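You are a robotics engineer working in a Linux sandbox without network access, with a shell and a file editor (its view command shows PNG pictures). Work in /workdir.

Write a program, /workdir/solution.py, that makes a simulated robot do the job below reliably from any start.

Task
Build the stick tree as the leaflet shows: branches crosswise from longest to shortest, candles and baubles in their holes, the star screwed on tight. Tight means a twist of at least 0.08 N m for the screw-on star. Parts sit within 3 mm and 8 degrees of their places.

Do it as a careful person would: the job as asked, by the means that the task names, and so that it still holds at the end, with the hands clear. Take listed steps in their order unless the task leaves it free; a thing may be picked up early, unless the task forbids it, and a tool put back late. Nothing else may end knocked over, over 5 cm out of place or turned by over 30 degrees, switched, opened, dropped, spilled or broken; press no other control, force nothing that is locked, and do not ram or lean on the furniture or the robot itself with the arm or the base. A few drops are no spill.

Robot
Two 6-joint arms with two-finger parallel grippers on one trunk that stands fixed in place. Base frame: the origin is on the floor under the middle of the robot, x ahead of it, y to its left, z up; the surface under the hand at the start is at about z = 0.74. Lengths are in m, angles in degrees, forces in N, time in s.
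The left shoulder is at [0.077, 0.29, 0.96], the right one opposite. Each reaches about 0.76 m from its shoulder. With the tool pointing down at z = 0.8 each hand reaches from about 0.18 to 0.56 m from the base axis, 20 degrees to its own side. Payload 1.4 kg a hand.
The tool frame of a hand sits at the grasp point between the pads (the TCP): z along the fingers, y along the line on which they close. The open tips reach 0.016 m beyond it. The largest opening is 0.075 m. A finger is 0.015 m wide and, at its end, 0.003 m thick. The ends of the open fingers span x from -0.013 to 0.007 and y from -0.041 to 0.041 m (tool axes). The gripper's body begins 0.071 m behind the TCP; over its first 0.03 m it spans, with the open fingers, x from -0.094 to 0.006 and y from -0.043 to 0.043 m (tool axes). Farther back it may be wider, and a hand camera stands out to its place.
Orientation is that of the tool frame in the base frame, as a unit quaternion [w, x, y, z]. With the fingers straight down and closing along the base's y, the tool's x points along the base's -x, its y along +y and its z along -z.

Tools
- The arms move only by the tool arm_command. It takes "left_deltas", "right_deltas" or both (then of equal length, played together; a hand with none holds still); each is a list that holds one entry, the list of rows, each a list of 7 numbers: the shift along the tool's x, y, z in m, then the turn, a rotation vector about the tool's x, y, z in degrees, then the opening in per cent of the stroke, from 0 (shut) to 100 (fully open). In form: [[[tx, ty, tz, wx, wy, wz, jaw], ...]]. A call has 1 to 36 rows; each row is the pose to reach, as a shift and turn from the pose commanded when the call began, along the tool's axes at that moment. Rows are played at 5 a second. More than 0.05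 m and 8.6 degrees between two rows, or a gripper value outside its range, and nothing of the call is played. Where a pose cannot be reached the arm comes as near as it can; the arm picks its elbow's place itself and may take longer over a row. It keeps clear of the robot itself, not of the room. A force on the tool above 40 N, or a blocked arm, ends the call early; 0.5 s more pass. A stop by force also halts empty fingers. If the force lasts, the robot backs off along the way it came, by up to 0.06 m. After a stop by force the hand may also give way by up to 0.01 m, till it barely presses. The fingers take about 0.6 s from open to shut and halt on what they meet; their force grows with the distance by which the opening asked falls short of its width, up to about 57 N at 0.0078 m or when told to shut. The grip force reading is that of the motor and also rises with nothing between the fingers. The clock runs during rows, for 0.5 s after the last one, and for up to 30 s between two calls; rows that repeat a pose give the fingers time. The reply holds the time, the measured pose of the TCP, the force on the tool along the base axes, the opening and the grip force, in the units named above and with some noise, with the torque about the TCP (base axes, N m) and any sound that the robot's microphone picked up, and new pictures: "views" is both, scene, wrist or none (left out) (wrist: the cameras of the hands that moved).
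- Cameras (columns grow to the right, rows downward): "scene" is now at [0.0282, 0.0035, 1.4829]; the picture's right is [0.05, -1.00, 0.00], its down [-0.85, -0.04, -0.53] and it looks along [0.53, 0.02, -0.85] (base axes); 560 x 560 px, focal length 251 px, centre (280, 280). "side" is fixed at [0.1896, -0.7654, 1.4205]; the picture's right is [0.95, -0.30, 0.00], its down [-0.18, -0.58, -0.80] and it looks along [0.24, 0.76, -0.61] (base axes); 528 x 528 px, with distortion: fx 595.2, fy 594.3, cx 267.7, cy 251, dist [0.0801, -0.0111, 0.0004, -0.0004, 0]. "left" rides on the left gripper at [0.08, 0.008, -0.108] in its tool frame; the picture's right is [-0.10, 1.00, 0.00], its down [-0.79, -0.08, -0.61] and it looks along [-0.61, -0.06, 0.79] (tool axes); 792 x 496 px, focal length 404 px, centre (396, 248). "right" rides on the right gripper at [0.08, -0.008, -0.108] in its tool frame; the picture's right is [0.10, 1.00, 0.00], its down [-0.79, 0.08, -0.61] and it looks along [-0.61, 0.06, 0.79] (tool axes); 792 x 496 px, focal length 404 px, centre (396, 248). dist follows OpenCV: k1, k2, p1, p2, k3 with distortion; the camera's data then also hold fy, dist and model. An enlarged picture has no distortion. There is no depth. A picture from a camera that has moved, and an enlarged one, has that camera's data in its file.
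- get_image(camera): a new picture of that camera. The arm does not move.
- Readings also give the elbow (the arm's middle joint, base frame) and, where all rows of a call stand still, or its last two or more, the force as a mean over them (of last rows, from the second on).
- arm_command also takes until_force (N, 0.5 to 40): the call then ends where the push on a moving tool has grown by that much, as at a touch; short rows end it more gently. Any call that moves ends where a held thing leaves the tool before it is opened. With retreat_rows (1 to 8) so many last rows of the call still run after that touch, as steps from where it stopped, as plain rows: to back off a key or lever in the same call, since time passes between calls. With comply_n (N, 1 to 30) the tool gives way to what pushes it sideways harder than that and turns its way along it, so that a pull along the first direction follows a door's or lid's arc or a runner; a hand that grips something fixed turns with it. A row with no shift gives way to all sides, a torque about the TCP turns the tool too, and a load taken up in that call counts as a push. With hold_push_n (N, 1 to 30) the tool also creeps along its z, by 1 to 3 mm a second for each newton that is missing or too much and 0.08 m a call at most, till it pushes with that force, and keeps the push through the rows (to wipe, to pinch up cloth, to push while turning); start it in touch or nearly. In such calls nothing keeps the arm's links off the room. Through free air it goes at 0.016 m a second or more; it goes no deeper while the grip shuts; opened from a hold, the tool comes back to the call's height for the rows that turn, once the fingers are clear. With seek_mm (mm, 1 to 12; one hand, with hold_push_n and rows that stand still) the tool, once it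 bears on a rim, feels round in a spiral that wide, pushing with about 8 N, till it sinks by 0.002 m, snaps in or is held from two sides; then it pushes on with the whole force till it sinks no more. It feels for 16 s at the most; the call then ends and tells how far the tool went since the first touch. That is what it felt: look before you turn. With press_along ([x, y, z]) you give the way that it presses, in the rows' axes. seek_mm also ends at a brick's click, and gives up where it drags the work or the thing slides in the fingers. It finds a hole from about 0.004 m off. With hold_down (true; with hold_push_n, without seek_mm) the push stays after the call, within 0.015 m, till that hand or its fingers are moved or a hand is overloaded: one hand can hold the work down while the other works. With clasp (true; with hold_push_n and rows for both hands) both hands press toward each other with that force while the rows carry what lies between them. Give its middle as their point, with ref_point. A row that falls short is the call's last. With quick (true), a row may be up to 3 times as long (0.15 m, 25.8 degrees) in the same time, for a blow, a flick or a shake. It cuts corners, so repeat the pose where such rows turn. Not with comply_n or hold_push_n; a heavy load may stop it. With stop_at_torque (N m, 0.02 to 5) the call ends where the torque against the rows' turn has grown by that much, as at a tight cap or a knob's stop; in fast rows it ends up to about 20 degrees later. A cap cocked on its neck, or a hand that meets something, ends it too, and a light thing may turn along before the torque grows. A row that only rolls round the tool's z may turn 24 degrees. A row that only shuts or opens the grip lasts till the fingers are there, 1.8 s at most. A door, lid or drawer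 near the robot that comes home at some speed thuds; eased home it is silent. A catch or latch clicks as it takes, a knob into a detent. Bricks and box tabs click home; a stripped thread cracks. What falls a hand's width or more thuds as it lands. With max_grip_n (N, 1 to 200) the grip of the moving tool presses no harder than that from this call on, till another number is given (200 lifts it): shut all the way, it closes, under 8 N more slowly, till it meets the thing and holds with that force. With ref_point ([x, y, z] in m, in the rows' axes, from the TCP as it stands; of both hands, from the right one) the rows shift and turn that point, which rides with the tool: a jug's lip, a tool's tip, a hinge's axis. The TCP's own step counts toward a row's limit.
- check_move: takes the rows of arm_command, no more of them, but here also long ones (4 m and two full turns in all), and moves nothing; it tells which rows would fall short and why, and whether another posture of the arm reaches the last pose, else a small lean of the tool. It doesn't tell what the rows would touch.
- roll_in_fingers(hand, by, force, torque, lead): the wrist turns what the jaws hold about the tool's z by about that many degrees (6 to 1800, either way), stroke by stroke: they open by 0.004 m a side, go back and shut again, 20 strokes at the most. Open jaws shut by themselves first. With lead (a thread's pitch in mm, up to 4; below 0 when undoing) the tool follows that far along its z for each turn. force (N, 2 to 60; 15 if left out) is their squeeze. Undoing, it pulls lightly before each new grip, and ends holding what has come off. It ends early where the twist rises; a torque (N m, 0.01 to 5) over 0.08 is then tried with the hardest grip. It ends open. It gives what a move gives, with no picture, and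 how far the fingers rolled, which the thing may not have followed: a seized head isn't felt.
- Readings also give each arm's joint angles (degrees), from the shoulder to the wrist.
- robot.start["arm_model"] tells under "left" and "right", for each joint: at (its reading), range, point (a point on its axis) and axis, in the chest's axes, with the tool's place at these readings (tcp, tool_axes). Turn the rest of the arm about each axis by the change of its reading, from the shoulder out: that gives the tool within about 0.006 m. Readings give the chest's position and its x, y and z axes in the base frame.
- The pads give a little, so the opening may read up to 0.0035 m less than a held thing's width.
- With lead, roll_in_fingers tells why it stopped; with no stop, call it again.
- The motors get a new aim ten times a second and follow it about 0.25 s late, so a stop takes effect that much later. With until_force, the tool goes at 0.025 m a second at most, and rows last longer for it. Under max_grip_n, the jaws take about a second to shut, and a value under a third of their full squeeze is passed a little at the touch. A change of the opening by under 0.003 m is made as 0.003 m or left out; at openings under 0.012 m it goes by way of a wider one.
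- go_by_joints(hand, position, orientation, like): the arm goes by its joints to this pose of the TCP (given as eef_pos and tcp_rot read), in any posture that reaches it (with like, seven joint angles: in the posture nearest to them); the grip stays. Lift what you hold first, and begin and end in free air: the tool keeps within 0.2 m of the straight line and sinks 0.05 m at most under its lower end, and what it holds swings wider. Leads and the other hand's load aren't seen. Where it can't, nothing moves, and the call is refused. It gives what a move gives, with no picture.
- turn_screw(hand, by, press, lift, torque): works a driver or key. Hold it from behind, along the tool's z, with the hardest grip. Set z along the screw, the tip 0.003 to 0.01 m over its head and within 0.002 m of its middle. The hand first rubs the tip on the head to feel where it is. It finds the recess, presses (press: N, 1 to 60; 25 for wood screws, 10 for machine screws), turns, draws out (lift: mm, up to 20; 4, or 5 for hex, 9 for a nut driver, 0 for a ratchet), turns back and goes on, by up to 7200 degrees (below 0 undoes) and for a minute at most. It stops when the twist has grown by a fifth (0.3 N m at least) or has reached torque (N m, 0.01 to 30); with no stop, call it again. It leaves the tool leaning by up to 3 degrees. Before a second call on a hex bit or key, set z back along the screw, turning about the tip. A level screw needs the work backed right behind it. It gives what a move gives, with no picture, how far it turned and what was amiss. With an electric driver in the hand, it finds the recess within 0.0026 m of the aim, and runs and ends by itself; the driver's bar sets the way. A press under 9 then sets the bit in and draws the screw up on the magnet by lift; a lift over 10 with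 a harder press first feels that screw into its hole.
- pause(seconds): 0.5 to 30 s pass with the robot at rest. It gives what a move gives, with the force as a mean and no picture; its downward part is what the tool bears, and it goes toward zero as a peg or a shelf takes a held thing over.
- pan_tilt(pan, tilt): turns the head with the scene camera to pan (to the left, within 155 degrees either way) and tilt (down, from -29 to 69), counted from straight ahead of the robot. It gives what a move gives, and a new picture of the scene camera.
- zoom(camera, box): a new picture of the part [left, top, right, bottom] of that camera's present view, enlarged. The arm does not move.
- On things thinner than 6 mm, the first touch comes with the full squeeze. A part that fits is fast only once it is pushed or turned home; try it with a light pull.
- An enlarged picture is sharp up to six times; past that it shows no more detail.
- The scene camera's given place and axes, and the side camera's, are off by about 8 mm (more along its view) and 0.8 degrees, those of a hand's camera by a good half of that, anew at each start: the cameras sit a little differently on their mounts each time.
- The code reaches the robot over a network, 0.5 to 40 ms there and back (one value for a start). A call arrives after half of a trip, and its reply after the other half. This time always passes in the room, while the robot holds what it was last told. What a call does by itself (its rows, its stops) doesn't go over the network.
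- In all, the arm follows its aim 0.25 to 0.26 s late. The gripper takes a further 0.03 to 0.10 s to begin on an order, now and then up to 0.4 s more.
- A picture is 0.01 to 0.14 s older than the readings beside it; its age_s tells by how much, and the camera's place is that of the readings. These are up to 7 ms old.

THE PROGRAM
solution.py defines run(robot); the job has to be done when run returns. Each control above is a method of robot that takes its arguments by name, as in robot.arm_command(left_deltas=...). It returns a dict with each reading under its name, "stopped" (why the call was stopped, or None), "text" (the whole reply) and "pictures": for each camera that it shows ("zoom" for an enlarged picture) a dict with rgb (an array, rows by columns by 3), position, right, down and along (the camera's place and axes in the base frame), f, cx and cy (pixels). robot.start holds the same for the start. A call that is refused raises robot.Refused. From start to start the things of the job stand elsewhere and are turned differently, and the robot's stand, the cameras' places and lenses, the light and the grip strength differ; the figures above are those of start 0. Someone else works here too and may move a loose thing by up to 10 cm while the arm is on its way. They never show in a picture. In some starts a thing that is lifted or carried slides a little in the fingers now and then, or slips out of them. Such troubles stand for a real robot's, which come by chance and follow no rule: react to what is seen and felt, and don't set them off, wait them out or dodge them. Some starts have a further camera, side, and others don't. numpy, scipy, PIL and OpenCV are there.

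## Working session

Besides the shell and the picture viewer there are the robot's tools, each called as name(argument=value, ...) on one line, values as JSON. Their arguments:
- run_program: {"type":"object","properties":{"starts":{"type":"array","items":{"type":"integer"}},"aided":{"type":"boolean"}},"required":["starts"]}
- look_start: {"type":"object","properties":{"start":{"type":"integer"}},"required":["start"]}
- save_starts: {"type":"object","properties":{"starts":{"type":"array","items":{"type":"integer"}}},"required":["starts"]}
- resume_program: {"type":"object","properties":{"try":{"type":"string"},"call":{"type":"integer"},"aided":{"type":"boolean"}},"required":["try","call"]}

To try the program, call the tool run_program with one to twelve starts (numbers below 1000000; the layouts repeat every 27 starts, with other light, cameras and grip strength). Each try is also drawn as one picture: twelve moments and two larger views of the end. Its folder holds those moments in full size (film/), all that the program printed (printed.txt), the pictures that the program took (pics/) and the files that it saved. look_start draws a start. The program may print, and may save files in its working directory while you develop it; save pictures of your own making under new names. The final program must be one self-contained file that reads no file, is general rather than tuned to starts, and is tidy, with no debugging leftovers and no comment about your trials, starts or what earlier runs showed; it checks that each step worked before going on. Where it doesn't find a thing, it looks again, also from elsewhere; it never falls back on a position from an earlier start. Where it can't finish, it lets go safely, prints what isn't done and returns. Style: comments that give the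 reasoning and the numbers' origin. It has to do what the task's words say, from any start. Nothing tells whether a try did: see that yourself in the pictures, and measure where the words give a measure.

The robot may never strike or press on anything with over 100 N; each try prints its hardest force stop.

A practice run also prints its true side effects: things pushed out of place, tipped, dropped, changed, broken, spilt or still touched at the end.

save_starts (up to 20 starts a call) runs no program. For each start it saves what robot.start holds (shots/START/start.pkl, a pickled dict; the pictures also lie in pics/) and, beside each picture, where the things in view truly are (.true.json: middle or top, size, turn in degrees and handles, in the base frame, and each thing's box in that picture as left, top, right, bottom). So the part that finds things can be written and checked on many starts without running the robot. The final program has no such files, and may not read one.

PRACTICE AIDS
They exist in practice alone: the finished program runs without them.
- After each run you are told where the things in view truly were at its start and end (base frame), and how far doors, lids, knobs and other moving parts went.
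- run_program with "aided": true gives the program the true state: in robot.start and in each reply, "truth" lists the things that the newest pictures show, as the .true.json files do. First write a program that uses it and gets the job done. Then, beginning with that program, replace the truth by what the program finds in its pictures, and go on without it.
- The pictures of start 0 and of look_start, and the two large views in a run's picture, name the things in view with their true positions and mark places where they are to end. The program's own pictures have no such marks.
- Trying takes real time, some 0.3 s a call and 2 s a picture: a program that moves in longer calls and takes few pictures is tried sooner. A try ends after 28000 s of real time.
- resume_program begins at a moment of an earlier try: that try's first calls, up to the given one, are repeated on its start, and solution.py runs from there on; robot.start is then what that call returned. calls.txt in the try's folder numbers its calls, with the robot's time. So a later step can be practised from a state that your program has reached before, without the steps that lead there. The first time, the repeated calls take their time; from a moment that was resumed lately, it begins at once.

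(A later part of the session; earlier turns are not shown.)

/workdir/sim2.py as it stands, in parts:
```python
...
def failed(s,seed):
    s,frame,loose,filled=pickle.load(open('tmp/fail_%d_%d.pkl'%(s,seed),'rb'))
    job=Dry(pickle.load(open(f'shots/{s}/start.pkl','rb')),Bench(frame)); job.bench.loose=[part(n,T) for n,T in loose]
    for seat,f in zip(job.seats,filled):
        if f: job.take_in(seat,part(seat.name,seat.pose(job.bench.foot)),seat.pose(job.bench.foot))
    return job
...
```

run_program(starts=[153,128,130,119,132,54,48,35,73,124,34,129], aided=true)

```text
start 153: the program ran to its end; ended at 1023 s after 632 calls; force stops 0; side effects: none; picture: runs/044_start153/film.png
truly, at the start (base frame, m): square trunk rod middle [0.624, 0.025, 0.855], turned -90.0 degrees; tree branch middle [0.499, 0.212, 0.759], turned -90.0 degrees; tree branch middle [0.559, -0.312, 0.759], turned -90.0 degrees; tree branch middle [0.439, -0.312, 0.759], turned -90.0 degrees; tree branch middle [0.559, 0.212, 0.759], turned -90.0 degrees; tree branch middle [0.36, 0.05, 0.759], turned 131.0 degrees; tree branch middle [0.331, -0.172, 0.759], turned 123.0 degrees; tree branch middle [0.346, -0.295, 0.759], turned 7.0 degrees; tree branch middle [0.388, 0.176, 0.759], turned -57.0 degrees; wooden candle middle [0.622, 0.115, 0.783], turned -90.0 degrees; wooden candle middle [0.622, -0.215, 0.783], turned -90.0 degrees; wooden candle middle [0.622, 0.17, 0.783], turned -90.0 degrees; wooden candle middle [0.622, -0.27, 0.783], turned -90.0 degrees; wooden bauble middle [0.45, 0.085, 0.764], turned -122.0 degrees; wooden bauble middle [0.611, -0.18, 0.764], turned 83.0 degrees; wooden bauble middle [0.418, 0.322, 0.764], turned 50.0 degrees
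truly, at the end (base frame, m): square trunk rod middle [0.497, -0.048, 0.875], turned -91.0 degrees; tree branch middle [0.498, -0.049, 0.819], turned -91.0 degrees; tree branch middle [0.497, -0.049, 0.839], turned -1.0 degrees; tree branch middle [0.497, -0.048, 0.859], turned 89.0 degrees; tree branch middle [0.497, -0.048, 0.879], turned -1.0 degrees; tree branch middle [0.496, -0.048, 0.899], turned 90.0 degrees; tree branch middle [0.496, -0.048, 0.919], turned 179.0 degrees; tree branch middle [0.496, -0.047, 0.939], turned -91.0 degrees; tree branch middle [0.495, -0.047, 0.959], turned 0.0 degrees; wooden candle middle [0.495, -0.163, 0.848], turned -67.0 degrees; wooden candle middle [0.396, -0.047, 0.868], turned -90.0 degrees; wooden candle middle [0.5, 0.065, 0.848], turned -164.0 degrees; wooden candle middle [0.599, -0.051, 0.868], turned -18.0 degrees; wooden bauble middle [0.444, -0.046, 0.931], turned -106.0 degrees; wooden bauble middle [0.496, -0.112, 0.911], turned 111.0 degrees; wooden bauble middle [0.496, 0.016, 0.911], turned -57.0 degrees
Trouble: the branch 5 slipped out of the fingers.
DONE

start 128: the program ran to its end; ended at 1301 s after 709 calls; force stops 0; side effects: none; picture: runs/044_start128/film.png
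truly, at the start (base frame, m): square trunk rod middle [0.524, 0.125, 0.855], turned -90.0 degrees; tree branch middle [0.214, 0.287, 0.756], turned -95.0 degrees; tree branch middle [0.201, -0.221, 0.75], turned 88.0 degrees; tree branch middle [0.339, -0.212, 0.759], turned -90.0 degrees; tree branch middle [0.459, 0.312, 0.759], turned -90.0 degrees; tree branch middle [0.287, 0.329, 0.759], turned 96.0 degrees; tree branch middle [0.45, -0.275, 0.759], turned -91.0 degrees; tree branch middle [0.442, -0.117, 0.759], turned -143.0 degrees; tree branch middle [0.39, 0.394, 0.759], turned -134.0 degrees; wooden candle middle [0.522, 0.215, 0.783], turned -90.0 degrees; wooden candle middle [0.522, -0.115, 0.783], turned -90.0 degrees; wooden candle middle [0.522, 0.27, 0.783], turned -90.0 degrees; wooden candle middle [0.522, -0.17, 0.783], turned -90.0 degrees; wooden bauble middle [0.36, 0.159, 0.764], turned -84.0 degrees; wooden bauble middle [0.444, -0.181, 0.764], turned -88.0 degrees; wooden bauble middle [0.356, 0.308, 0.764], turned 77.0 degrees
truly, at the end (base frame, m): square trunk rod middle [0.397, 0.05, 0.875], turned -89.0 degrees; tree branch middle [0.398, 0.05, 0.819], turned 91.0 degrees; tree branch middle [0.398, 0.05, 0.839], turned 180.0 degrees; tree branch middle [0.398, 0.05, 0.859], turned -90.0 degrees; tree branch middle [0.397, 0.049, 0.879], turned 0.0 degrees; tree branch middle [0.397, 0.049, 0.899], turned 91.0 degrees; tree branch middle [0.397, 0.049, 0.919], turned -179.0 degrees; tree branch middle [0.397, 0.049, 0.939], turned -89.0 degrees; tree branch middle [0.396, 0.049, 0.959], turned -179.0 degrees; wooden candle middle [0.296, 0.05, 0.868], turned -80.0 degrees; wooden candle middle [0.397, 0.164, 0.848], turned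 179.0 degrees; wooden candle middle [0.499, 0.05, 0.868], turned 178.0 degrees; wooden candle middle [0.399, -0.064, 0.848], turned -15.0 degrees; wooden bauble middle [0.398, -0.015, 0.911], turned -77.0 degrees; wooden bauble middle [0.345, 0.048, 0.931], turned -108.0 degrees; wooden bauble middle [0.448, 0.05, 0.931], turned 50.0 degrees
plant [ 0.002 -0.124  0.   ]
Trouble: there is no way to take the branch 2.
Trouble: there is no way to take the branch 2.
Trouble: there is no way to take the branch 2.
Trouble: there is no way to take the branch 2.
Trouble: the fingers missed the bauble.
DONE

start 130: the program ran to its end; ended at 1501 s after 723 calls; force stops 0; side effects: tree candle0 is still touched; picture: runs/044_start130/film.png
truly, at the start (base frame, m): square trunk rod middle [0.574, 0.125, 0.855], turned -90.0 degrees; tree branch middle [0.449, 0.312, 0.759], turned -90.0 degrees; tree branch middle [0.509, -0.212, 0.759], turned -90.0 degrees; tree branch middle [0.389, -0.212, 0.759], turned -90.0 degrees; tree branch middle [0.509, 0.312, 0.759], turned -90.0 degrees; tree branch middle [0.353, 0.43, 0.759], turned -45.0 degrees; tree branch middle [0.31, -0.202, 0.759], turned 119.0 degrees; tree branch middle [0.334, -0.021, 0.759], turned 123.0 degrees; tree branch middle [0.376, 0.185, 0.759], turned -53.0 degrees; wooden candle middle [0.572, 0.215, 0.783], turned -90.0 degrees; wooden candle middle [0.572, -0.115, 0.783], turned -90.0 degrees; wooden candle middle [0.572, 0.27, 0.783], turned -90.0 degrees; wooden candle middle [0.572, -0.17, 0.783], turned -90.0 degrees; wooden bauble middle [0.566, 0.156, 0.764], turned 179.0 degrees; wooden bauble middle [0.468, -0.056, 0.764], turned 86.0 degrees; wooden bauble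 middle [0.505, 0.169, 0.764], turned 179.0 degrees
truly, at the end (base frame, m): square trunk rod middle [0.449, 0.05, 0.875], turned -89.0 degrees; tree branch middle [0.448, 0.05, 0.819], turned -89.0 degrees; tree branch middle [0.449, 0.05, 0.839], turned -179.0 degrees; tree branch middle [0.449, 0.05, 0.859], turned -90.0 degrees; tree branch middle [0.449, 0.05, 0.879], turned 1.0 degrees; tree branch middle [0.449, 0.05, 0.899], turned -89.0 degrees; tree branch middle [0.449, 0.05, 0.919], turned -180.0 degrees; tree branch middle [0.45, 0.05, 0.939], turned 91.0 degrees; tree branch middle [0.45, 0.05, 0.959], turned 1.0 degrees; wooden candle middle [0.017, 0.103, 0.146], turned 104.0 degrees; wooden candle middle [0.447, 0.164, 0.848], turned -176.0 degrees; wooden candle middle [0.55, 0.053, 0.868], turned -167.0 degrees; wooden candle middle [0.347, 0.048, 0.868], turned -104.0 degrees; wooden bauble middle [0.566, 0.156, 0.764], turned 179.0 degrees; wooden bauble middle [0.572, -0.279, 0.766], turned 52.0 degrees; wooden bauble middle [0.505, 0.169, 0.764], turned 178.0 degrees
plant [-0.085 -0.006  0.   ]
Trouble: the candle does not sit in its place.
Trouble: there is no way to take the candle.
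Trouble: there is no way to take the candle.
Trouble: there is no way to take the candle.
Trouble: the candle is not to be seen.
Trouble: the candle is not to be seen.
Trouble: there is no way to take the candle.
Trouble: the candle is not to be seen.
Trouble: there is no way to take the candle.
Trouble: there is no way to take the candle.
FAILED there is no way to take the candle 12

start 119: the program ran to its end; ended at 1300 s after 713 calls; force stops 0; side effects: none; picture: runs/044_start119/film.png
truly, at the start (base frame, m): square trunk rod middle [0.524, 0.025, 0.855], turned -90.0 degrees; tree branch middle [0.399, 0.212, 0.759], turned -90.0 degrees; tree branch middle [0.489, -0.147, 0.759], turned -6.0 degrees; tree branch middle [0.253, -0.111, 0.759], turned 87.0 degrees; tree branch middle [0.459, 0.212, 0.759], turned -90.0 degrees; tree branch middle [0.324, 0.232, 0.759], turned -64.0 degrees; tree branch middle [0.355, -0.35, 0.759], turned 73.0 degrees; tree branch middle [0.224, -0.348, 0.758], turned 53.0 degrees; tree branch middle [0.255, 0.086, 0.759], turned 150.0 degrees; wooden candle middle [0.522, 0.115, 0.783], turned -90.0 degrees; wooden candle middle [0.522, -0.215, 0.783], turned -90.0 degrees; wooden candle middle [0.522, 0.17, 0.783], turned -90.0 degrees; wooden candle middle [0.522, -0.27, 0.783], turned -90.0 degrees; wooden bauble middle [0.447, 0.347, 0.764], turned -16.0 degrees; wooden bauble middle [0.546, -0.345, 0.764], turned -70.0 degrees; wooden bauble middle [0.509, 0.362, 0.755], turned 81.0 degrees
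truly, at the end (base frame, m): square trunk rod middle [0.398, -0.049, 0.875], turned -90.0 degrees; tree branch middle [0.399, -0.05, 0.819], turned -90.0 degrees; tree branch middle [0.398, -0.05, 0.839], turned 0.0 degrees; tree branch middle [0.398, -0.049, 0.859], turned 90.0 degrees; tree branch middle [0.398, -0.049, 0.879], turned 0.0 degrees; tree branch middle [0.398, -0.049, 0.899], turned -89.0 degrees; tree branch middle [0.398, -0.049, 0.919], turned 0.0 degrees; tree branch middle [0.397, -0.049, 0.939], turned -90.0 degrees; tree branch middle [0.397, -0.049, 0.959], turned -180.0 degrees; wooden candle middle [0.399, -0.164, 0.848], turned -5.0 degrees; wooden candle middle [0.297, -0.05, 0.868], turned -100.0 degrees; wooden candle middle [0.398, 0.064, 0.848], turned -167.0 degrees; wooden candle middle [0.5, -0.049, 0.868], turned 1.0 degrees; wooden bauble middle [0.397, 0.015, 0.911], turned -106.0 degrees; wooden bauble middle [0.4, -0.114, 0.911], turned 18.0 degrees; wooden bauble middle [0.449, -0.049, 0.931], turned 21.0 degrees
plant [0.018 0.115 0.   ]
Trouble: the bauble has slid in the fingers.
DONE

start 132: the program ran to its end; ended at 1164 s after 667 calls; force stops 0; side effects: none; picture: runs/044_start132/film.png
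truly, at the start (base frame, m): square trunk rod middle [0.574, 0.125, 0.855], turned -90.0 degrees; tree branch middle [0.449, 0.312, 0.759], turned -90.0 degrees; tree branch middle [0.509, -0.212, 0.759], turned -90.0 degrees; tree branch middle [0.305, -0.024, 0.759], turned 60.0 degrees; tree branch middle [0.516, 0.374, 0.759], turned -96.0 degrees; tree branch middle [0.327, 0.256, 0.759], turned 92.0 degrees; tree branch middle [0.449, -0.212, 0.759], turned -90.0 degrees; tree branch middle [0.336, -0.248, 0.759], turned -110.0 degrees; tree branch middle [0.371, 0.427, 0.759], turned 173.0 degrees; wooden candle middle [0.572, 0.215, 0.783], turned -90.0 degrees; wooden candle middle [0.572, -0.115, 0.783], turned -90.0 degrees; wooden candle middle [0.572, 0.27, 0.783], turned -90.0 degrees; wooden candle middle [0.572, -0.17, 0.783], turned -90.0 degrees; wooden bauble middle [0.276, 0.203, 0.754], turned -105.0 degrees; wooden bauble middle [0.523, -0.063, 0.764], turned 33.0 degrees; wooden bauble middle [0.483, 0.147, 0.764], turned -43.0 degrees
truly, at the end (base frame, m): square trunk rod middle [0.447, 0.05, 0.875], turned -91.0 degrees; tree branch middle [0.448, 0.05, 0.819], turned -91.0 degrees; tree branch middle [0.448, 0.05, 0.839], turned 179.0 degrees; tree branch middle [0.448, 0.05, 0.859], turned 89.0 degrees; tree branch middle [0.447, 0.049, 0.879], turned 179.0 degrees; tree branch middle [0.447, 0.05, 0.899], turned 90.0 degrees; tree branch middle [0.446, 0.05, 0.919], turned 180.0 degrees; tree branch middle [0.446, 0.05, 0.939], turned -90.0 degrees; tree branch middle [0.446, 0.05, 0.959], turned 180.0 degrees; wooden candle middle [0.346, 0.051, 0.868], turned -70.0 degrees; wooden candle middle [0.45, 0.164, 0.848], turned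 176.0 degrees; wooden candle middle [0.549, 0.049, 0.868], turned -172.0 degrees; wooden candle middle [0.447, -0.064, 0.848], turned -13.0 degrees; wooden bauble middle [0.498, 0.05, 0.931], turned -168.0 degrees; wooden bauble middle [0.447, -0.015, 0.911], turned 93.0 degrees; wooden bauble middle [0.447, 0.113, 0.911], turned 46.0 degrees
plant [ 0.006 -0.115  0.   ]
Trouble: an arm fell short.
DONE

start 54: the program ran to its end; ended at 1254 s after 678 calls; force stops 0; side effects: none; picture: runs/044_start54/film.png
truly, at the start (base frame, m): square trunk rod middle [0.574, 0.075, 0.855], turned -90.0 degrees; tree branch middle [0.449, 0.262, 0.759], turned -90.0 degrees; tree branch middle [0.509, -0.262, 0.759], turned -90.0 degrees; tree branch middle [0.394, -0.296, 0.759], turned 101.0 degrees; tree branch middle [0.505, 0.351, 0.759], turned -88.0 degrees; tree branch middle [0.308, 0.357, 0.759], turned -131.0 degrees; tree branch middle [0.41, -0.091, 0.759], turned 5.0 degrees; tree branch middle [0.3, -0.312, 0.759], turned -50.0 degrees; tree branch middle [0.282, -0.012, 0.759], turned -54.0 degrees; wooden candle middle [0.572, 0.165, 0.783], turned -90.0 degrees; wooden candle middle [0.572, -0.165, 0.783], turned -90.0 degrees; wooden candle middle [0.572, 0.22, 0.783], turned -90.0 degrees; wooden candle middle [0.572, -0.22, 0.783], turned -90.0 degrees; wooden bauble middle [0.593, -0.043, 0.764], turned -40.0 degrees; wooden bauble middle [0.603, -0.222, 0.755], turned 79.0 degrees; wooden bauble middle [0.4, 0.227, 0.764], turned 155.0 degrees
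truly, at the end (base frame, m): square trunk rod middle [0.448, -0.001, 0.875], turned -90.0 degrees; tree branch middle [0.449, 0.0, 0.819], turned -90.0 degrees; tree branch middle [0.448, -0.001, 0.839], turned -179.0 degrees; tree branch middle [0.448, -0.001, 0.859], turned 91.0 degrees; tree branch middle [0.448, -0.001, 0.879], turned 0.0 degrees; tree branch middle [0.448, -0.001, 0.899], turned 88.0 degrees; tree branch middle [0.447, -0.002, 0.919], turned 179.0 degrees; tree branch middle [0.447, -0.002, 0.939], turned 89.0 degrees; tree branch middle [0.447, -0.002, 0.959], turned -1.0 degrees; wooden candle middle [0.449, 0.114, 0.848], turned -169.0 degrees; wooden candle middle [0.449, -0.114, 0.848], turned -12.0 degrees; wooden candle middle [0.55, 0.001, 0.868], turned -165.0 degrees; wooden candle middle [0.347, -0.003, 0.868], turned -101.0 degrees; wooden bauble middle [0.446, -0.065, 0.911], turned -8.0 degrees; wooden bauble middle [0.45, 0.063, 0.911], turned -150.0 degrees; wooden bauble middle [0.498, -0.003, 0.931], turned 139.0 degrees
plant [-0.094  0.001  0.   ]
DONE

start 48: the program ran to its end; ended at 1531 s after 869 calls; force stops 0; side effects: none; picture: runs/044_start48/film.png
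truly, at the start (base frame, m): square trunk rod middle [0.524, -0.025, 0.855], turned -90.0 degrees; tree branch middle [0.399, 0.162, 0.759], turned -90.0 degrees; tree branch middle [0.46, -0.383, 0.759], turned -91.0 degrees; tree branch middle [0.339, -0.362, 0.759], turned -90.0 degrees; tree branch middle [0.459, 0.162, 0.759], turned -90.0 degrees; tree branch middle [0.264, -0.052, 0.759], turned 111.0 degrees; tree branch middle [0.231, -0.308, 0.759], turned 66.0 degrees; tree branch middle [0.234, -0.43, 0.759], turned -150.0 degrees; tree branch middle [0.306, 0.268, 0.759], turned 40.0 degrees; wooden candle middle [0.522, 0.065, 0.783], turned -90.0 degrees; wooden candle middle [0.522, -0.265, 0.783], turned -90.0 degrees; wooden candle middle [0.522, 0.12, 0.783], turned -90.0 degrees; wooden candle middle [0.522, -0.32, 0.783], turned -90.0 degrees; wooden bauble middle [0.46, 0.0, 0.764], turned 125.0 degrees; wooden bauble middle [0.557, -0.359, 0.755], turned 108.0 degrees; wooden bauble middle [0.4, -0.004, 0.764], turned -137.0 degrees
truly, at the end (base frame, m): square trunk rod middle [0.399, -0.1, 0.875], turned -90.0 degrees; tree branch middle [0.399, -0.1, 0.819], turned -89.0 degrees; tree branch middle [0.399, -0.1, 0.839], turned 0.0 degrees; tree branch middle [0.399, -0.1, 0.859], turned 89.0 degrees; tree branch middle [0.399, -0.1, 0.879], turned -180.0 degrees; tree branch middle [0.398, -0.1, 0.899], turned 88.0 degrees; tree branch middle [0.398, -0.1, 0.919], turned 179.0 degrees; tree branch middle [0.398, -0.1, 0.939], turned 89.0 degrees; tree branch middle [0.398, -0.1, 0.959], turned -1.0 degrees; wooden candle middle [0.401, -0.214, 0.848], turned 2.0 degrees; wooden candle middle [0.297, -0.099, 0.868], turned -81.0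 degrees; wooden candle middle [0.397, 0.014, 0.848], turned -151.0 degrees; wooden candle middle [0.5, -0.1, 0.868], turned -76.0 degrees; wooden bauble middle [0.347, -0.099, 0.931], turned -140.0 degrees; wooden bauble middle [0.449, -0.101, 0.931], turned 141.0 degrees; wooden bauble middle [0.401, -0.036, 0.911], turned 172.0 degrees
plant [0.095 0.012 0.   ]
Trouble: a straight way is out of the right arm's reach.
Trouble: the bauble has slid in the fingers.
Trouble: there is no way to take the bauble.
Trouble: there is no way to take the bauble.
Trouble: there is no way to take the bauble.
Trouble: there is no way to take the bauble.
Trouble: the fingers do not get round the bauble.
Trouble: there is no way to take the bauble.
Trouble: there is no way to take the bauble.
Trouble: there is no way to take the bauble.
Trouble: the bauble sits badly in the fingers.
FAILED the bauble sits badly in the fingers 16

start 35: the program ran to its end; ended at 1388 s after 723 calls; force stops 0; side effects: none; picture: runs/044_start35/film.png
truly, at the start (base frame, m): square trunk rod middle [0.524, 0.025, 0.855], turned -90.0 degrees; tree branch middle [0.399, 0.212, 0.759], turned -90.0 degrees; tree branch middle [0.459, -0.312, 0.759], turned -90.0 degrees; tree branch middle [0.339, -0.312, 0.759], turned -90.0 degrees; tree branch middle [0.323, 0.213, 0.759], turned -94.0 degrees; tree branch middle [0.255, 0.191, 0.759], turned -81.0 degrees; tree branch middle [0.248, -0.31, 0.759], turned 103.0 degrees; tree branch middle [0.262, -0.003, 0.759], turned 76.0 degrees; tree branch middle [0.34, 0.044, 0.759], turned -3.0 degrees; wooden candle middle [0.522, 0.115, 0.783], turned -90.0 degrees; wooden candle middle [0.522, -0.215, 0.783], turned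 -90.0 degrees; wooden candle middle [0.522, 0.17, 0.783], turned -90.0 degrees; wooden candle middle [0.522, -0.27, 0.783], turned -90.0 degrees; wooden bauble middle [0.482, 0.081, 0.764], turned 170.0 degrees; wooden bauble middle [0.313, -0.103, 0.764], turned 87.0 degrees; wooden bauble middle [0.546, 0.066, 0.764], turned -101.0 degrees
truly, at the end (base frame, m): square trunk rod middle [0.398, -0.05, 0.875], turned -91.0 degrees; tree branch middle [0.399, -0.05, 0.819], turned -91.0 degrees; tree branch middle [0.399, -0.05, 0.839], turned 179.0 degrees; tree branch middle [0.399, -0.05, 0.859], turned -91.0 degrees; tree branch middle [0.398, -0.05, 0.879], turned 179.0 degrees; tree branch middle [0.398, -0.05, 0.899], turned -94.0 degrees; tree branch middle [0.398, -0.05, 0.919], turned 177.0 degrees; tree branch middle [0.398, -0.05, 0.939], turned 87.0 degrees; tree branch middle [0.398, -0.05, 0.959], turned -3.0 degrees; wooden candle middle [0.402, 0.064, 0.848], turned -164.0 degrees; wooden candle middle [0.396, -0.164, 0.848], turned -18.0 degrees; wooden candle middle [0.297, -0.048, 0.868], turned -87.0 degrees; wooden candle middle [0.5, -0.053, 0.868], turned 2.0 degrees; wooden bauble middle [0.346, -0.048, 0.931], turned -135.0 degrees; wooden bauble middle [0.394, -0.114, 0.911], turned 5.0 degrees; wooden bauble middle [0.402, 0.014, 0.911], turned -122.0 degrees
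plant [-0.007 -0.126  0.   ]
Trouble: the fingers missed the bauble.
DONE

start 73: the program ran to its end; ended at 1176 s after 705 calls; force stops 0; side effects: none; picture: runs/044_start73/film.png
truly, at the start (base frame, m): square trunk rod middle [0.624, 0.075, 0.855], turned -90.0 degrees; tree branch middle [0.499, 0.262, 0.759], turned -90.0 degrees; tree branch middle [0.559, -0.262, 0.759], turned -90.0 degrees; tree branch middle [0.32, -0.199, 0.756], turned 93.0 degrees; tree branch middle [0.559, 0.262, 0.759], turned -90.0 degrees; tree branch middle [0.314, 0.208, 0.756], turned -101.0 degrees; tree branch middle [0.457, -0.286, 0.759], turned -97.0 degrees; tree branch middle [0.379, -0.262, 0.759], turned -90.0 degrees; tree branch middle [0.401, 0.33, 0.759], turned 31.0 degrees; wooden candle middle [0.622, 0.165, 0.783], turned -90.0 degrees; wooden candle middle [0.622, -0.165, 0.783], turned -90.0 degrees; wooden candle middle [0.622, 0.22, 0.783], turned -90.0 degrees; wooden candle middle [0.622, -0.22, 0.783], turned -90.0 degrees; wooden bauble middle [0.617, 0.03, 0.764], turned 42.0 degrees; wooden bauble middle [0.52, -0.105, 0.764], turned 101.0 degrees; wooden bauble middle [0.395, 0.255, 0.764], turned -69.0 degrees
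truly, at the end (base frame, m): square trunk rod middle [0.498, 0.0, 0.875], turned -90.0 degrees; tree branch middle [0.499, -0.001, 0.819], turned -91.0 degrees; tree branch middle [0.498, 0.0, 0.839], turned 179.0 degrees; tree branch middle [0.498, 0.0, 0.859], turned 90.0 degrees; tree branch middle [0.498, 0.0, 0.879], turned 0.0 degrees; tree branch middle [0.498, 0.0, 0.899], turned -88.0 degrees; tree branch middle [0.497, 0.001, 0.919], turned -179.0 degrees; tree branch middle [0.497, 0.001, 0.939], turned -90.0 degrees; tree branch middle [0.497, 0.001, 0.959], turned 0.0 degrees; wooden candle middle [0.501, 0.113, 0.848], turned -161.0 degrees; wooden candle middle [0.497, -0.115, 0.848], turned -17.0 degrees; wooden candle middle [0.397, 0.001, 0.868], turned -71.0 degrees; wooden candle middle [0.6, -0.002, 0.868], turned -38.0 degrees; wooden bauble middle [0.496, 0.064, 0.911], turned -73.0 degrees; wooden bauble middle [0.5, -0.064, 0.911], turned 157.0 degrees; wooden bauble middle [0.446, 0.0, 0.931], turned -83.0 degrees
plant [-0.006  0.115  0.   ]
Trouble: the bauble lies otherwise than it seemed.
DONE

start 124: the program ran to its end; ended at 1238 s after 719 calls; force stops 0; side effects: none; picture: runs/044_start124/film.png
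truly, at the start (base frame, m): square trunk rod middle [0.574, 0.125, 0.855], turned -90.0 degrees; tree branch middle [0.449, 0.312, 0.759], turned -90.0 degrees; tree branch middle [0.509, -0.212, 0.759], turned -90.0 degrees; tree branch middle [0.389, -0.212, 0.759], turned -90.0 degrees; tree branch middle [0.509, 0.312, 0.759], turned -90.0 degrees; tree branch middle [0.382, 0.297, 0.759], turned -99.0 degrees; tree branch middle [0.449, -0.212, 0.759], turned -90.0 degrees; tree branch middle [0.26, -0.12, 0.75], turned -90.0 degrees; tree branch middle [0.286, 0.174, 0.759], turned 127.0 degrees; wooden candle middle [0.572, 0.215, 0.783], turned -90.0 degrees; wooden candle middle [0.572, -0.115, 0.783], turned -90.0 degrees; wooden candle middle [0.572, 0.27, 0.783], turned -90.0 degrees; wooden candle middle [0.572, -0.17, 0.783], turned -90.0 degrees; wooden bauble middle [0.361, 0.14, 0.764], turned 105.0 degrees; wooden bauble middle [0.556, -0.262, 0.766], turned -123.0 degrees; wooden bauble middle [0.537, 0.17, 0.764], turned -117.0 degrees
truly, at the end (base frame, m): square trunk rod middle [0.448, 0.049, 0.875], turned -89.0 degrees; tree branch middle [0.448, 0.05, 0.819], turned 90.0 degrees; tree branch middle [0.448, 0.05, 0.839], turned 180.0 degrees; tree branch middle [0.448, 0.05, 0.859], turned -90.0 degrees; tree branch middle [0.447, 0.05, 0.879], turned 0.0 degrees; tree branch middle [0.447, 0.049, 0.899], turned 91.0 degrees; tree branch middle [0.447, 0.049, 0.919], turned -179.0 degrees; tree branch middle [0.447, 0.049, 0.939], turned -89.0 degrees; tree branch middle [0.446, 0.049, 0.959], turned -179.0 degrees; wooden candle middle [0.347, 0.051, 0.868], turned -82.0 degrees; wooden candle middle [0.448, 0.164, 0.848],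 turned 179.0 degrees; wooden candle middle [0.55, 0.049, 0.868], turned 180.0 degrees; wooden candle middle [0.449, -0.064, 0.848], turned -18.0 degrees; wooden bauble middle [0.395, 0.048, 0.931], turned 129.0 degrees; wooden bauble middle [0.448, -0.015, 0.911], turned 170.0 degrees; wooden bauble middle [0.498, 0.05, 0.931], turned -133.0 degrees
plant [0.098 0.025 0.   ]
Trouble: the bauble is not where it was.
Trouble: a straight way is out of the right arm's reach.
DONE

start 34: the program ran to its end; ended at 1156 s after 648 calls; force stops 0; side effects: none; picture: runs/044_start34/film.png
truly, at the start (base frame, m): square trunk rod middle [0.524, 0.025, 0.855], turned -90.0 degrees; tree branch middle [0.399, 0.212, 0.759], turned -90.0 degrees; tree branch middle [0.459, -0.312, 0.759], turned -90.0 degrees; tree branch middle [0.277, -0.38, 0.759], turned -102.0 degrees; tree branch middle [0.459, 0.212, 0.759], turned -90.0 degrees; tree branch middle [0.241, 0.206, 0.759], turned 88.0 degrees; tree branch middle [0.399, -0.312, 0.759], turned -90.0 degrees; tree branch middle [0.273, -0.209, 0.759], turned 68.0 degrees; tree branch middle [0.339, 0.212, 0.759], turned -90.0 degrees; wooden candle middle [0.522, 0.115, 0.783], turned -90.0 degrees; wooden candle middle [0.522, -0.215, 0.783], turned -90.0 degrees; wooden candle middle [0.522, 0.17, 0.783], turned -90.0 degrees; wooden candle middle [0.522, -0.27, 0.783], turned -90.0 degrees; wooden bauble middle [0.361, 0.04, 0.764], turned 155.0 degrees; wooden bauble middle [0.502, -0.153, 0.764], turned 42.0 degrees; wooden bauble middle [0.357, 0.344, 0.764], turned -112.0 degrees
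truly, at the end (base frame, m): square trunk rod middle [0.398, -0.05, 0.875], turned -90.0 degrees; tree branch middle [0.398, -0.05, 0.819], turned -88.0 degrees; tree branch middle [0.398, -0.05, 0.839], turned 1.0 degrees; tree branch middle [0.398, -0.049, 0.859], turned 91.0 degrees; tree branch middle [0.398, -0.05, 0.879], turned 0.0 degrees; tree branch middle [0.398, -0.05, 0.899], turned 89.0 degrees; tree branch middle [0.398, -0.049, 0.919], turned 179.0 degrees; tree branch middle [0.398, -0.049, 0.939], turned 89.0 degrees; tree branch middle [0.398, -0.049, 0.959], turned 179.0 degrees; wooden candle middle [0.395, 0.064, 0.848], turned -163.0 degrees; wooden candle middle [0.5, -0.048, 0.868], turned -14.0 degrees; wooden candle middle [0.297, -0.051, 0.868], turned -84.0 degrees; wooden candle middle [0.402, -0.164, 0.848], turned 0.0 degrees; wooden bauble middle [0.4, 0.014, 0.911], turned 137.0 degrees; wooden bauble middle [0.347, -0.049, 0.931], turned 168.0 degrees; wooden bauble middle [0.449, -0.05, 0.931], turned -135.0 degrees
plant [ 0.002 -0.116  0.   ]
Trouble: the bauble is not where it was.
DONE

start 129: the program ran to its end; ended at 1300 s after 755 calls; force stops 0; side effects: none; picture: runs/044_start129/film.png
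truly, at the start (base frame, m): square trunk rod middle [0.524, -0.025, 0.855], turned -90.0 degrees; tree branch middle [0.399, 0.162, 0.759], turned -90.0 degrees; tree branch middle [0.46, -0.383, 0.759], turned -91.0 degrees; tree branch middle [0.339, -0.362, 0.759], turned -90.0 degrees; tree branch middle [0.459, 0.162, 0.759], turned -90.0 degrees; tree branch middle [0.264, -0.052, 0.759], turned 111.0 degrees; tree branch middle [0.231, -0.308, 0.759], turned 66.0 degrees; tree branch middle [0.234, -0.43, 0.759], turned -150.0 degrees; tree branch middle [0.306, 0.268, 0.759], turned 40.0 degrees; wooden candle middle [0.522, 0.065, 0.783], turned -90.0 degrees; wooden candle middle [0.522, -0.265, 0.783], turned -90.0 degrees; wooden candle middle [0.522, 0.12, 0.783], turned -90.0 degrees; wooden candle middle [0.522, -0.32, 0.783], turned -90.0 degrees; wooden bauble middle [0.46, 0.0, 0.764], turned 125.0 degrees; wooden bauble middle [0.557, -0.359, 0.755], turned 108.0 degrees; wooden bauble middle [0.4, -0.004, 0.764], turned -137.0 degrees
truly, at the end (base frame, m): square trunk rod middle [0.4, -0.099, 0.875], turned -89.0 degrees; tree branch middle [0.401, -0.1, 0.819], turned -89.0 degrees; tree branch middle [0.4, -0.099, 0.839], turned -178.0 degrees; tree branch middle [0.4, -0.099, 0.859], turned 92.0 degrees; tree branch middle [0.4, -0.099, 0.879], turned -179.0 degrees; tree branch middle [0.4, -0.099, 0.899], turned 90.0 degrees; tree branch middle [0.4, -0.1, 0.919], turned 178.0 degrees; tree branch middle [0.4, -0.1, 0.939], turned 89.0 degrees; tree branch middle [0.4, -0.1, 0.959], turned 0.0 degrees; wooden candle middle [0.404, -0.214, 0.848], turned 0.0 degrees; wooden candle middle [0.299, -0.103, 0.868], turned -88.0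 degrees; wooden candle middle [0.398, 0.014, 0.848], turned -166.0 degrees; wooden candle middle [0.502, -0.096, 0.868], turned 2.0 degrees; wooden bauble middle [0.348, -0.098, 0.931], turned -148.0 degrees; wooden bauble middle [0.4, -0.164, 0.911], turned 150.0 degrees; wooden bauble middle [0.4, -0.035, 0.911], turned 167.0 degrees
plant [-0.019 -0.109  0.   ]
Trouble: the branch 2 is not where it was.
Trouble: the bauble has slid in the fingers.
DONE
```

```bash
cd /workdir
grep -n "TROUBLE\|LEEWAY\|fetch candle\|shift" runs/044_start130/dev.txt | cut -c1-170; n=$(grep -n "TROUBLE" runs/044_start130/dev.txt | head -1 | cut -d: -f1); sed -n "$((n-45)),$((n+12))p" runs/044_start130/dev.txt | grep -v settle | cut -c1-190
```

```text
46:[46] shift bauble right [ 0.63  -0.302  0.748] [0.398 0.038 0.749] 
65:[65] shift bauble right [ 0.501 -0.062  0.749] [ 0.604 -0.287  0.751] rack
121:[125] shift star left [0.546 0.087 0.758] [0.354 0.38  0.757] 
348:[379] fetch candle 9 left cost 7.1 play 0.008 hold [-10.   0.  51.] [ 0.77  0.   -0.64]
370:[403] fetch candle 10 left cost 2.8 play 0.008 hold [-9.  0. 53.] [ 0.64  0.   -0.77]
450:[488] TROUBLE the candle does not sit in its place
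485:[524] fetch candle 10 right cost 2.2 play 0.008 hold [-6.  0. 40.] [ 0.64  0.   -0.77]
508:[549] fetch candle 11 left cost 4.8 play 0.008 hold [-7.  0. 38.] [ 0.83  0.   -0.56]
530:[575] TROUBLE there is no way to take the candle
534:[582] TROUBLE there is no way to take the candle
536:[585] TROUBLE there is no way to take the candle
547:[597] TROUBLE the candle is not to be seen
577:[630] TROUBLE the candle is not to be seen
605:[660] TROUBLE there is no way to take the candle
619:[676] TROUBLE the candle is not to be seen
648:[709] TROUBLE there is no way to take the candle
660:[723] TROUBLE there is no way to take the candle
[439]    held candle [[49.21, 0.88]] [-0.1 -0.1  0.6  0.9 -3.3  0.7]
[439] tip [ 0.3  1.7 13.7] scores 0.89 0.91 carrier [ 37. -12.] -0.3
[443]    held candle [[52.9, 0.89]] [ 0.4  0.1  0.1  0.7 -5.2  0.4]
[443] line up candle score 0.89 64 on 0.90 146 [ 1.6 -0.1  1.8] [-0.2  1.3  0.5] model [-0. -0.  0.]
[448]    held candle [[48.71, 0.87]] [ 0.2  0.1  0.2  0.7 -6.4  0.5]
[448] line up candle score 0.83 64 on 0.92 143 [ 0.4 -0.6  0.1] [-0.4  0.2  0.3] model [ 0. -0.  0.]
[451]    held candle [[47.47, 0.89]] [ 0.1 -0.   0.5  0.8  1.5  0.3]
[451] tip [ 0.9  0.7 13.2] scores 0.84 0.87 carrier [48.  6.] -0.0
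[454]    held candle [[41.88, 0.81], [35.58, 0.8], [36.99, 0.79], [44.46, 0.86], [43.87, 0.85]] [ 0.1  0.1 -0.4 -0.3  8.8  0.9]
[454] tip [ 1.2  0.8 13.1] scores 0.81 0.77 carrier [72. 13.] 0.5
[458]    held candle [[57.3, 0.9]] [-0.   0.  -0.1  0.6 -5.  -0.3]
[458] line up candle score 0.93 66 on 0.92 137 [1.1 2.8 1. ] [-1.1  1.6  0.4] model [-0.  -0.1  0.1]
[467]    held candle [[59.59, 0.92]] [ 0.3  0.   0.2  0.2 -7.3  1.2]
[467] line up candle score 0.93 66 on 0.91 142 [-0.3 -0.1  0.3] [0.1 0.4 0.1] model [-0.  0. -0.]
[470]    held candle [[49.2, 0.87]] [ 0.3 -0.1 -0.   1.1  0.8  0.1]
[470] tip [-0.5 -0.4 13.1] scores 0.86 0.93 carrier [ 40. -13.] 0.8
[473]    held candle [[46.3, 0.86]] [ 0.2  0.  -0.2  0.9  5.8 -0.4]
[473] tip [-0.5 -1.3  7. ] scores 0.86 0.57 carrier [ 26. -13.] 0.8
[478] left candle 0.07 64 [ -0.2   0.3  -2.4   0.9 -25.    0.3] foot [ 0.2  0.  -0.1 -0.  -0.1  1.8]
[479] travel right 12 rows, miss [0.6 0.2 0.1] [ 0.06  0.1   0.13  0.02  0.05 -0.11] None
[480] travel left 1 rows, miss [ 1.7 -0.5  2.2] [ 0.24 -0.1   0.29 -0.05 -0.17 -0.2 ] None
[481] confirm candle 0.23 40 [  0.3  -0.1  -0.1 -15.4  -0.3   3.2]
[482] travel left 19 rows, miss [0.5 0.6 0.9] [0.03 0.22 0.39 0.19 0.11 0.18] None
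[483] travel right 19 rows, miss [0.7 0.4 0.4] [ 0.01  0.06  0.03 -0.31 -0.04 -0.1 ] None
[484] confirm candle 0.32 44 [ -0.2   1.2   0.2 -17.1  -4.5  -9.5]
[485] travel right 19 rows, miss [ 0.4 -0.6  0.7] [-0.16  0.11  0.27  0.12  0.13  0.17] None
[486] travel left 22 rows, miss [-0.6 -0.2 -0. ] [ 0.09 -0.02 -0.03  0.05 -0.37 -0.03] None
[487] confirm candle 0.15 24 [-0.2 -1.   0.4 10.8  3.6  7.1]
[488] travel left 20 rows, miss [1.2 0.9 1.6] [ 0.14  0.34  0.69  0.33 -0.14 -0.12] None
[488] TROUBLE the candle does not sit in its place
[491] survey [('candle', [0.606, -0.178, 0.751]), ('candle', [0.605, -0.122, 0.751]), ('bauble', [0.541, 0.164, 0.749]), ('bauble', [0.601, 0.15, 0.749]), ('bauble', [0.604, -0.287, 0.75]), 
[494] survey [('candle', [0.606, -0.178, 0.751]), ('candle', [0.605, -0.122, 0.751]), ('bauble', [0.541, 0.164, 0.749]), ('bauble', [0.601, 0.15, 0.749]), ('bauble', [0.604, -0.287, 0.75]), 
[494] try seat 10
[495] travel left 22 rows, miss [ 0.8 -0.5  2.4] [ 0.08 -0.05  0.51  0.34 -0.11 -0.18] None
[496] confirm candle 0.21 26 [-0.1  0.4  0.6 10.9  4.5 -2.7]
[497] travel left 20 rows, miss [-0.7  1.6  1.4] [ 0.28 -0.08  0.27  0.19  0.16 -0.48] None
[498] travel right 15 rows, miss [ 1.6 -0.3  1. ] [-0.12 -0.05  0.   -0.26 -0.09  0.14] None
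[499] confirm candle 0.23 41 [  0.   -0.5  -0.9 -16.2  -6.    2.9]
[500] travel right 15 rows, miss [ 0.9 -0.1  2.3] [-0.05  0.22  0.73  0.52  0.21  0.17] None
[501] travel left 14 rows, miss [-0.5  0.2  0.9] [ 0.16 -0.24 -0.09 -0.01 -0.33  0.14] None
[502] confirm candle 0.21 41 [ -0.7   1.6   0.3  15.    0.4 -10.7]
[503] travel left 14 rows, miss [ 0.9 -0.1  0.4] [-0.09  0.13  0.22  0.04 -0.03  0.21] None
```

```bash
cd /workdir && sed -n "348,404p" runs/044_start130/dev.txt | grep -v "settle\|held" | cut -c1-170; ls runs/044_start130/pics | sort -n | awk -F_ '$1>=425 && $1<=530' | grep png | sed 's/.png//' | tr '\n' ' '; cat lc.py | head -12
```

```text
[379] fetch candle 9 left cost 7.1 play 0.008 hold [-10.   0.  51.] [ 0.77  0.   -0.64]
[380] travel right 14 rows, miss [-0.   0.5  0. ] [ 0.18 -0.15 -0.12 -0.05 -0.06  0.08] None
[381] travel left 15 rows, miss [0.  1.1 1.8] [ 0.09 -0.28  0.06  0.31  0.14  0.07] None
[382] pick candle score 0.88 seen 44 moved 0.0012 0.8 up 1.00
[384] pick candle score 0.84 seen 48 moved 0.0005 0.0 up 1.00
[386] at grip [-0.1  0.1 -0.8] opening 0.0291 asked 0.028999999999999998
[387] gripped 0.0112 0.013
[388] lifted 0.84 48 grip off [0.6 0.  0.4 0.  0.  0. ]
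[389] travel left 15 rows, miss [3.2 0.9 0.3] [ 0.18  0.32  0.58 -0.2  -0.   -0.16] candle
[390] travel right 13 rows, miss [ 1.3 -1.6  0. ] [-0.38  0.11  0.03 -0.19  0.37 -0.03] None
[392] carried candle score 0.89 slid 0.0016 0.7 cost 4.7 play 0.0006 hands 2
[395] line up candle score 0.89 75 on 0.97 110 [0.3 0.3 0.8] [-0.3  0.1 -0.1] model [-0.1 -0.1  0. ]
[398] tip [-0.2 -0.1  8. ] scores 0.90 0.95 carrier [4. 1.] 0.1
[403] left candle 0.91 67 [ 0.3 -0.2  0.3 -3.8  1.6  0.9] foot [ 0.1  0.1  0.1 -0.  -0.  -8.6]
[403] saved n10 403
[403] fetch candle 10 left cost 2.8 play 0.008 hold [-9.  0. 53.] [ 0.64  0.   -0.77]
[404] travel right 13 rows, miss [ 1.4 -0.3  0.6] [ 0.06  0.54  0.57  0.28  0.05 -0.15] None
[405] travel left 9 rows, miss [-0.7  1.2 -0.7] [ 0.05 -0.12 -0.4  -0.34  0.29  0.18] None
[406] pick candle score 0.93 seen 42 moved 0.0006 1.0 up 1.00
[408] pick candle score 0.82 seen 46 moved 0.0002 0.4 up 1.00
[410] at grip [ 0.7 -0.2  0.8] opening 0.0286 asked 0.028999999999999998
[411] gripped 0.0112 0.013
[412] lifted 0.82 46 grip off [-1.   0.  -0.2  0.   0.   0. ]
[413] travel left 32 rows, miss [0.6 1.1 0.1] [ 0.25 -0.1  -0.07 -0.03 -0.19 -0.21] candle
[414] travel right 12 rows, miss [ 1.1 -0.2  0.1] [-0.1   0.12  0.12 -0.1   0.01 -0.05] None
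[416] carried candle score 0.94 slid 0.0013 1.6 cost 1.1 play 0.008 hands 2
[420] line up candle score 0.90 69 on 0.92 141 [0.2 0.2 0.3] [-0.5  0.8  0.4] model [-0.  0. -0.]
[423] tip [ 1.3  1.1 13.5] scores 0.90 0.94 carrier [ 29. -15.] -0.6
[427] line up candle score 0.94 66 on 0.90 147 [ 1.6 -0.2  1.8] [-0.1  1.3  0.5] model [-0.  -0.1  0.1]
[436] line up candle score 0.90 64 on 0.92 141 [-0.3  0.2 -0.9] [-0.1  0.4  0. ] model [-0.  0.  0.]
426_left 434_left 435_right 437_left 438_right 440_left 441_right 445_left 446_right 449_left 452_left 459_left 460_right 463_left 464_right 466_left 467_right 470_left 471_right 480_left 481_right 483_left 484_right 487_left 488_right 492_left 493_right 495_left 496_right 498_left 499_right 502_left 503_right 511_left 512_right 514_left 515_right 517_left 518_right 522_left 523_right 527_left 530_right """lc.py RUN x,y,z half scale cols n...  crops round a world point from every view of the looks ending at calls n (or a-b range)"""
from dv import *
load_src('head','kin','shapes','fit','parts','body','survey',g=globals())
def look_pictures(L,i):
    rec=L[i][2]; out=[]
    for name,pts,T in rec['views']:
        if name in HANDS: p=[e for e in L[:i] if name in (e[3].get('pictures') or {})][-1][3]['pictures'][name]; p=dict(p,rgb=p['rgb'])
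        else:
            Z=[]
            for e in L[:i][::-1]:
                if e[1]=='zoom': Z.insert(0,dict(e[3]['pictures']['zoom'],rgb=e[3]['pictures']['zoom']['rgb']))
                elif Z: break
```

```bash
cd /workdir && grep -n "\] tip\|line up" runs/044_start130/dev.txt | sed -n '/\[420\]/,/\[473\]/p' | cut -c1-120 | head -0; python lc.py 044_start130 0.381,0.044,0.865 0.04 300 4 420 423 436 439 467 470 473 478 2>&1 | tail -3; sed -n 12,40p lc.py
```

```text
                elif Z: break
            p=stitched(Z)
        out.append((name,p,pts,T))
    return out,rec
def crops(run,P,half,scale,args):
    L=load_log(run); ims=[]
    for a in args:
        raw=a[0]=='r'; a=a.lstrip('r').split('-'); lo,hi=int(a[0]),int(a[-1])
        for i,e in enumerate(L):
            if e[1]=='note' and e[2]['tag']=='look' and lo<=e[0]<=hi:
                V,rec=look_pictures(L,i)
                for name,p,pts,T in V:
                    v=View(p,Thing(None,T)); uv,d=v.project([P]); u0,v0=uv[0]
                    if d[0]<0 or not(0<u0<v.size[0] and 0<v0<v.size[1]): continue
                    h=half if half>1 else half*v.f/d[0]; k=scale if half>1 else scale/2/h; n=int(2*h*k) if half>1 else int(scale)
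                    im=cv2.warpAffine(p['rgb'],np.array([[k,0,-(u0-h)*k],[0,k,-(v0-h)*k]]),(n,n),flags=cv2.INTER_CUBIC)
                    for u,w,g in [] if raw else pts: cv2.circle(im,(int((u-u0+h)*k*16),int((w-v0+h)*k*16)),16,(0,255,255) if g else (255,0,255),-1,cv2.LINE_AA,4)
                    cv2.putText(im,'%s %s'%(e[0],name),(4,16),0,0.5,(255,255,0),2); ims.append(im)
    return ims
if __name__=='__main__':
    sheet(crops(sys.argv[1],list(map(float,sys.argv[2].split(','))),float(sys.argv[3]),float(sys.argv[4]),sys.argv[6:]),cols=int(sys.argv[5]))
```

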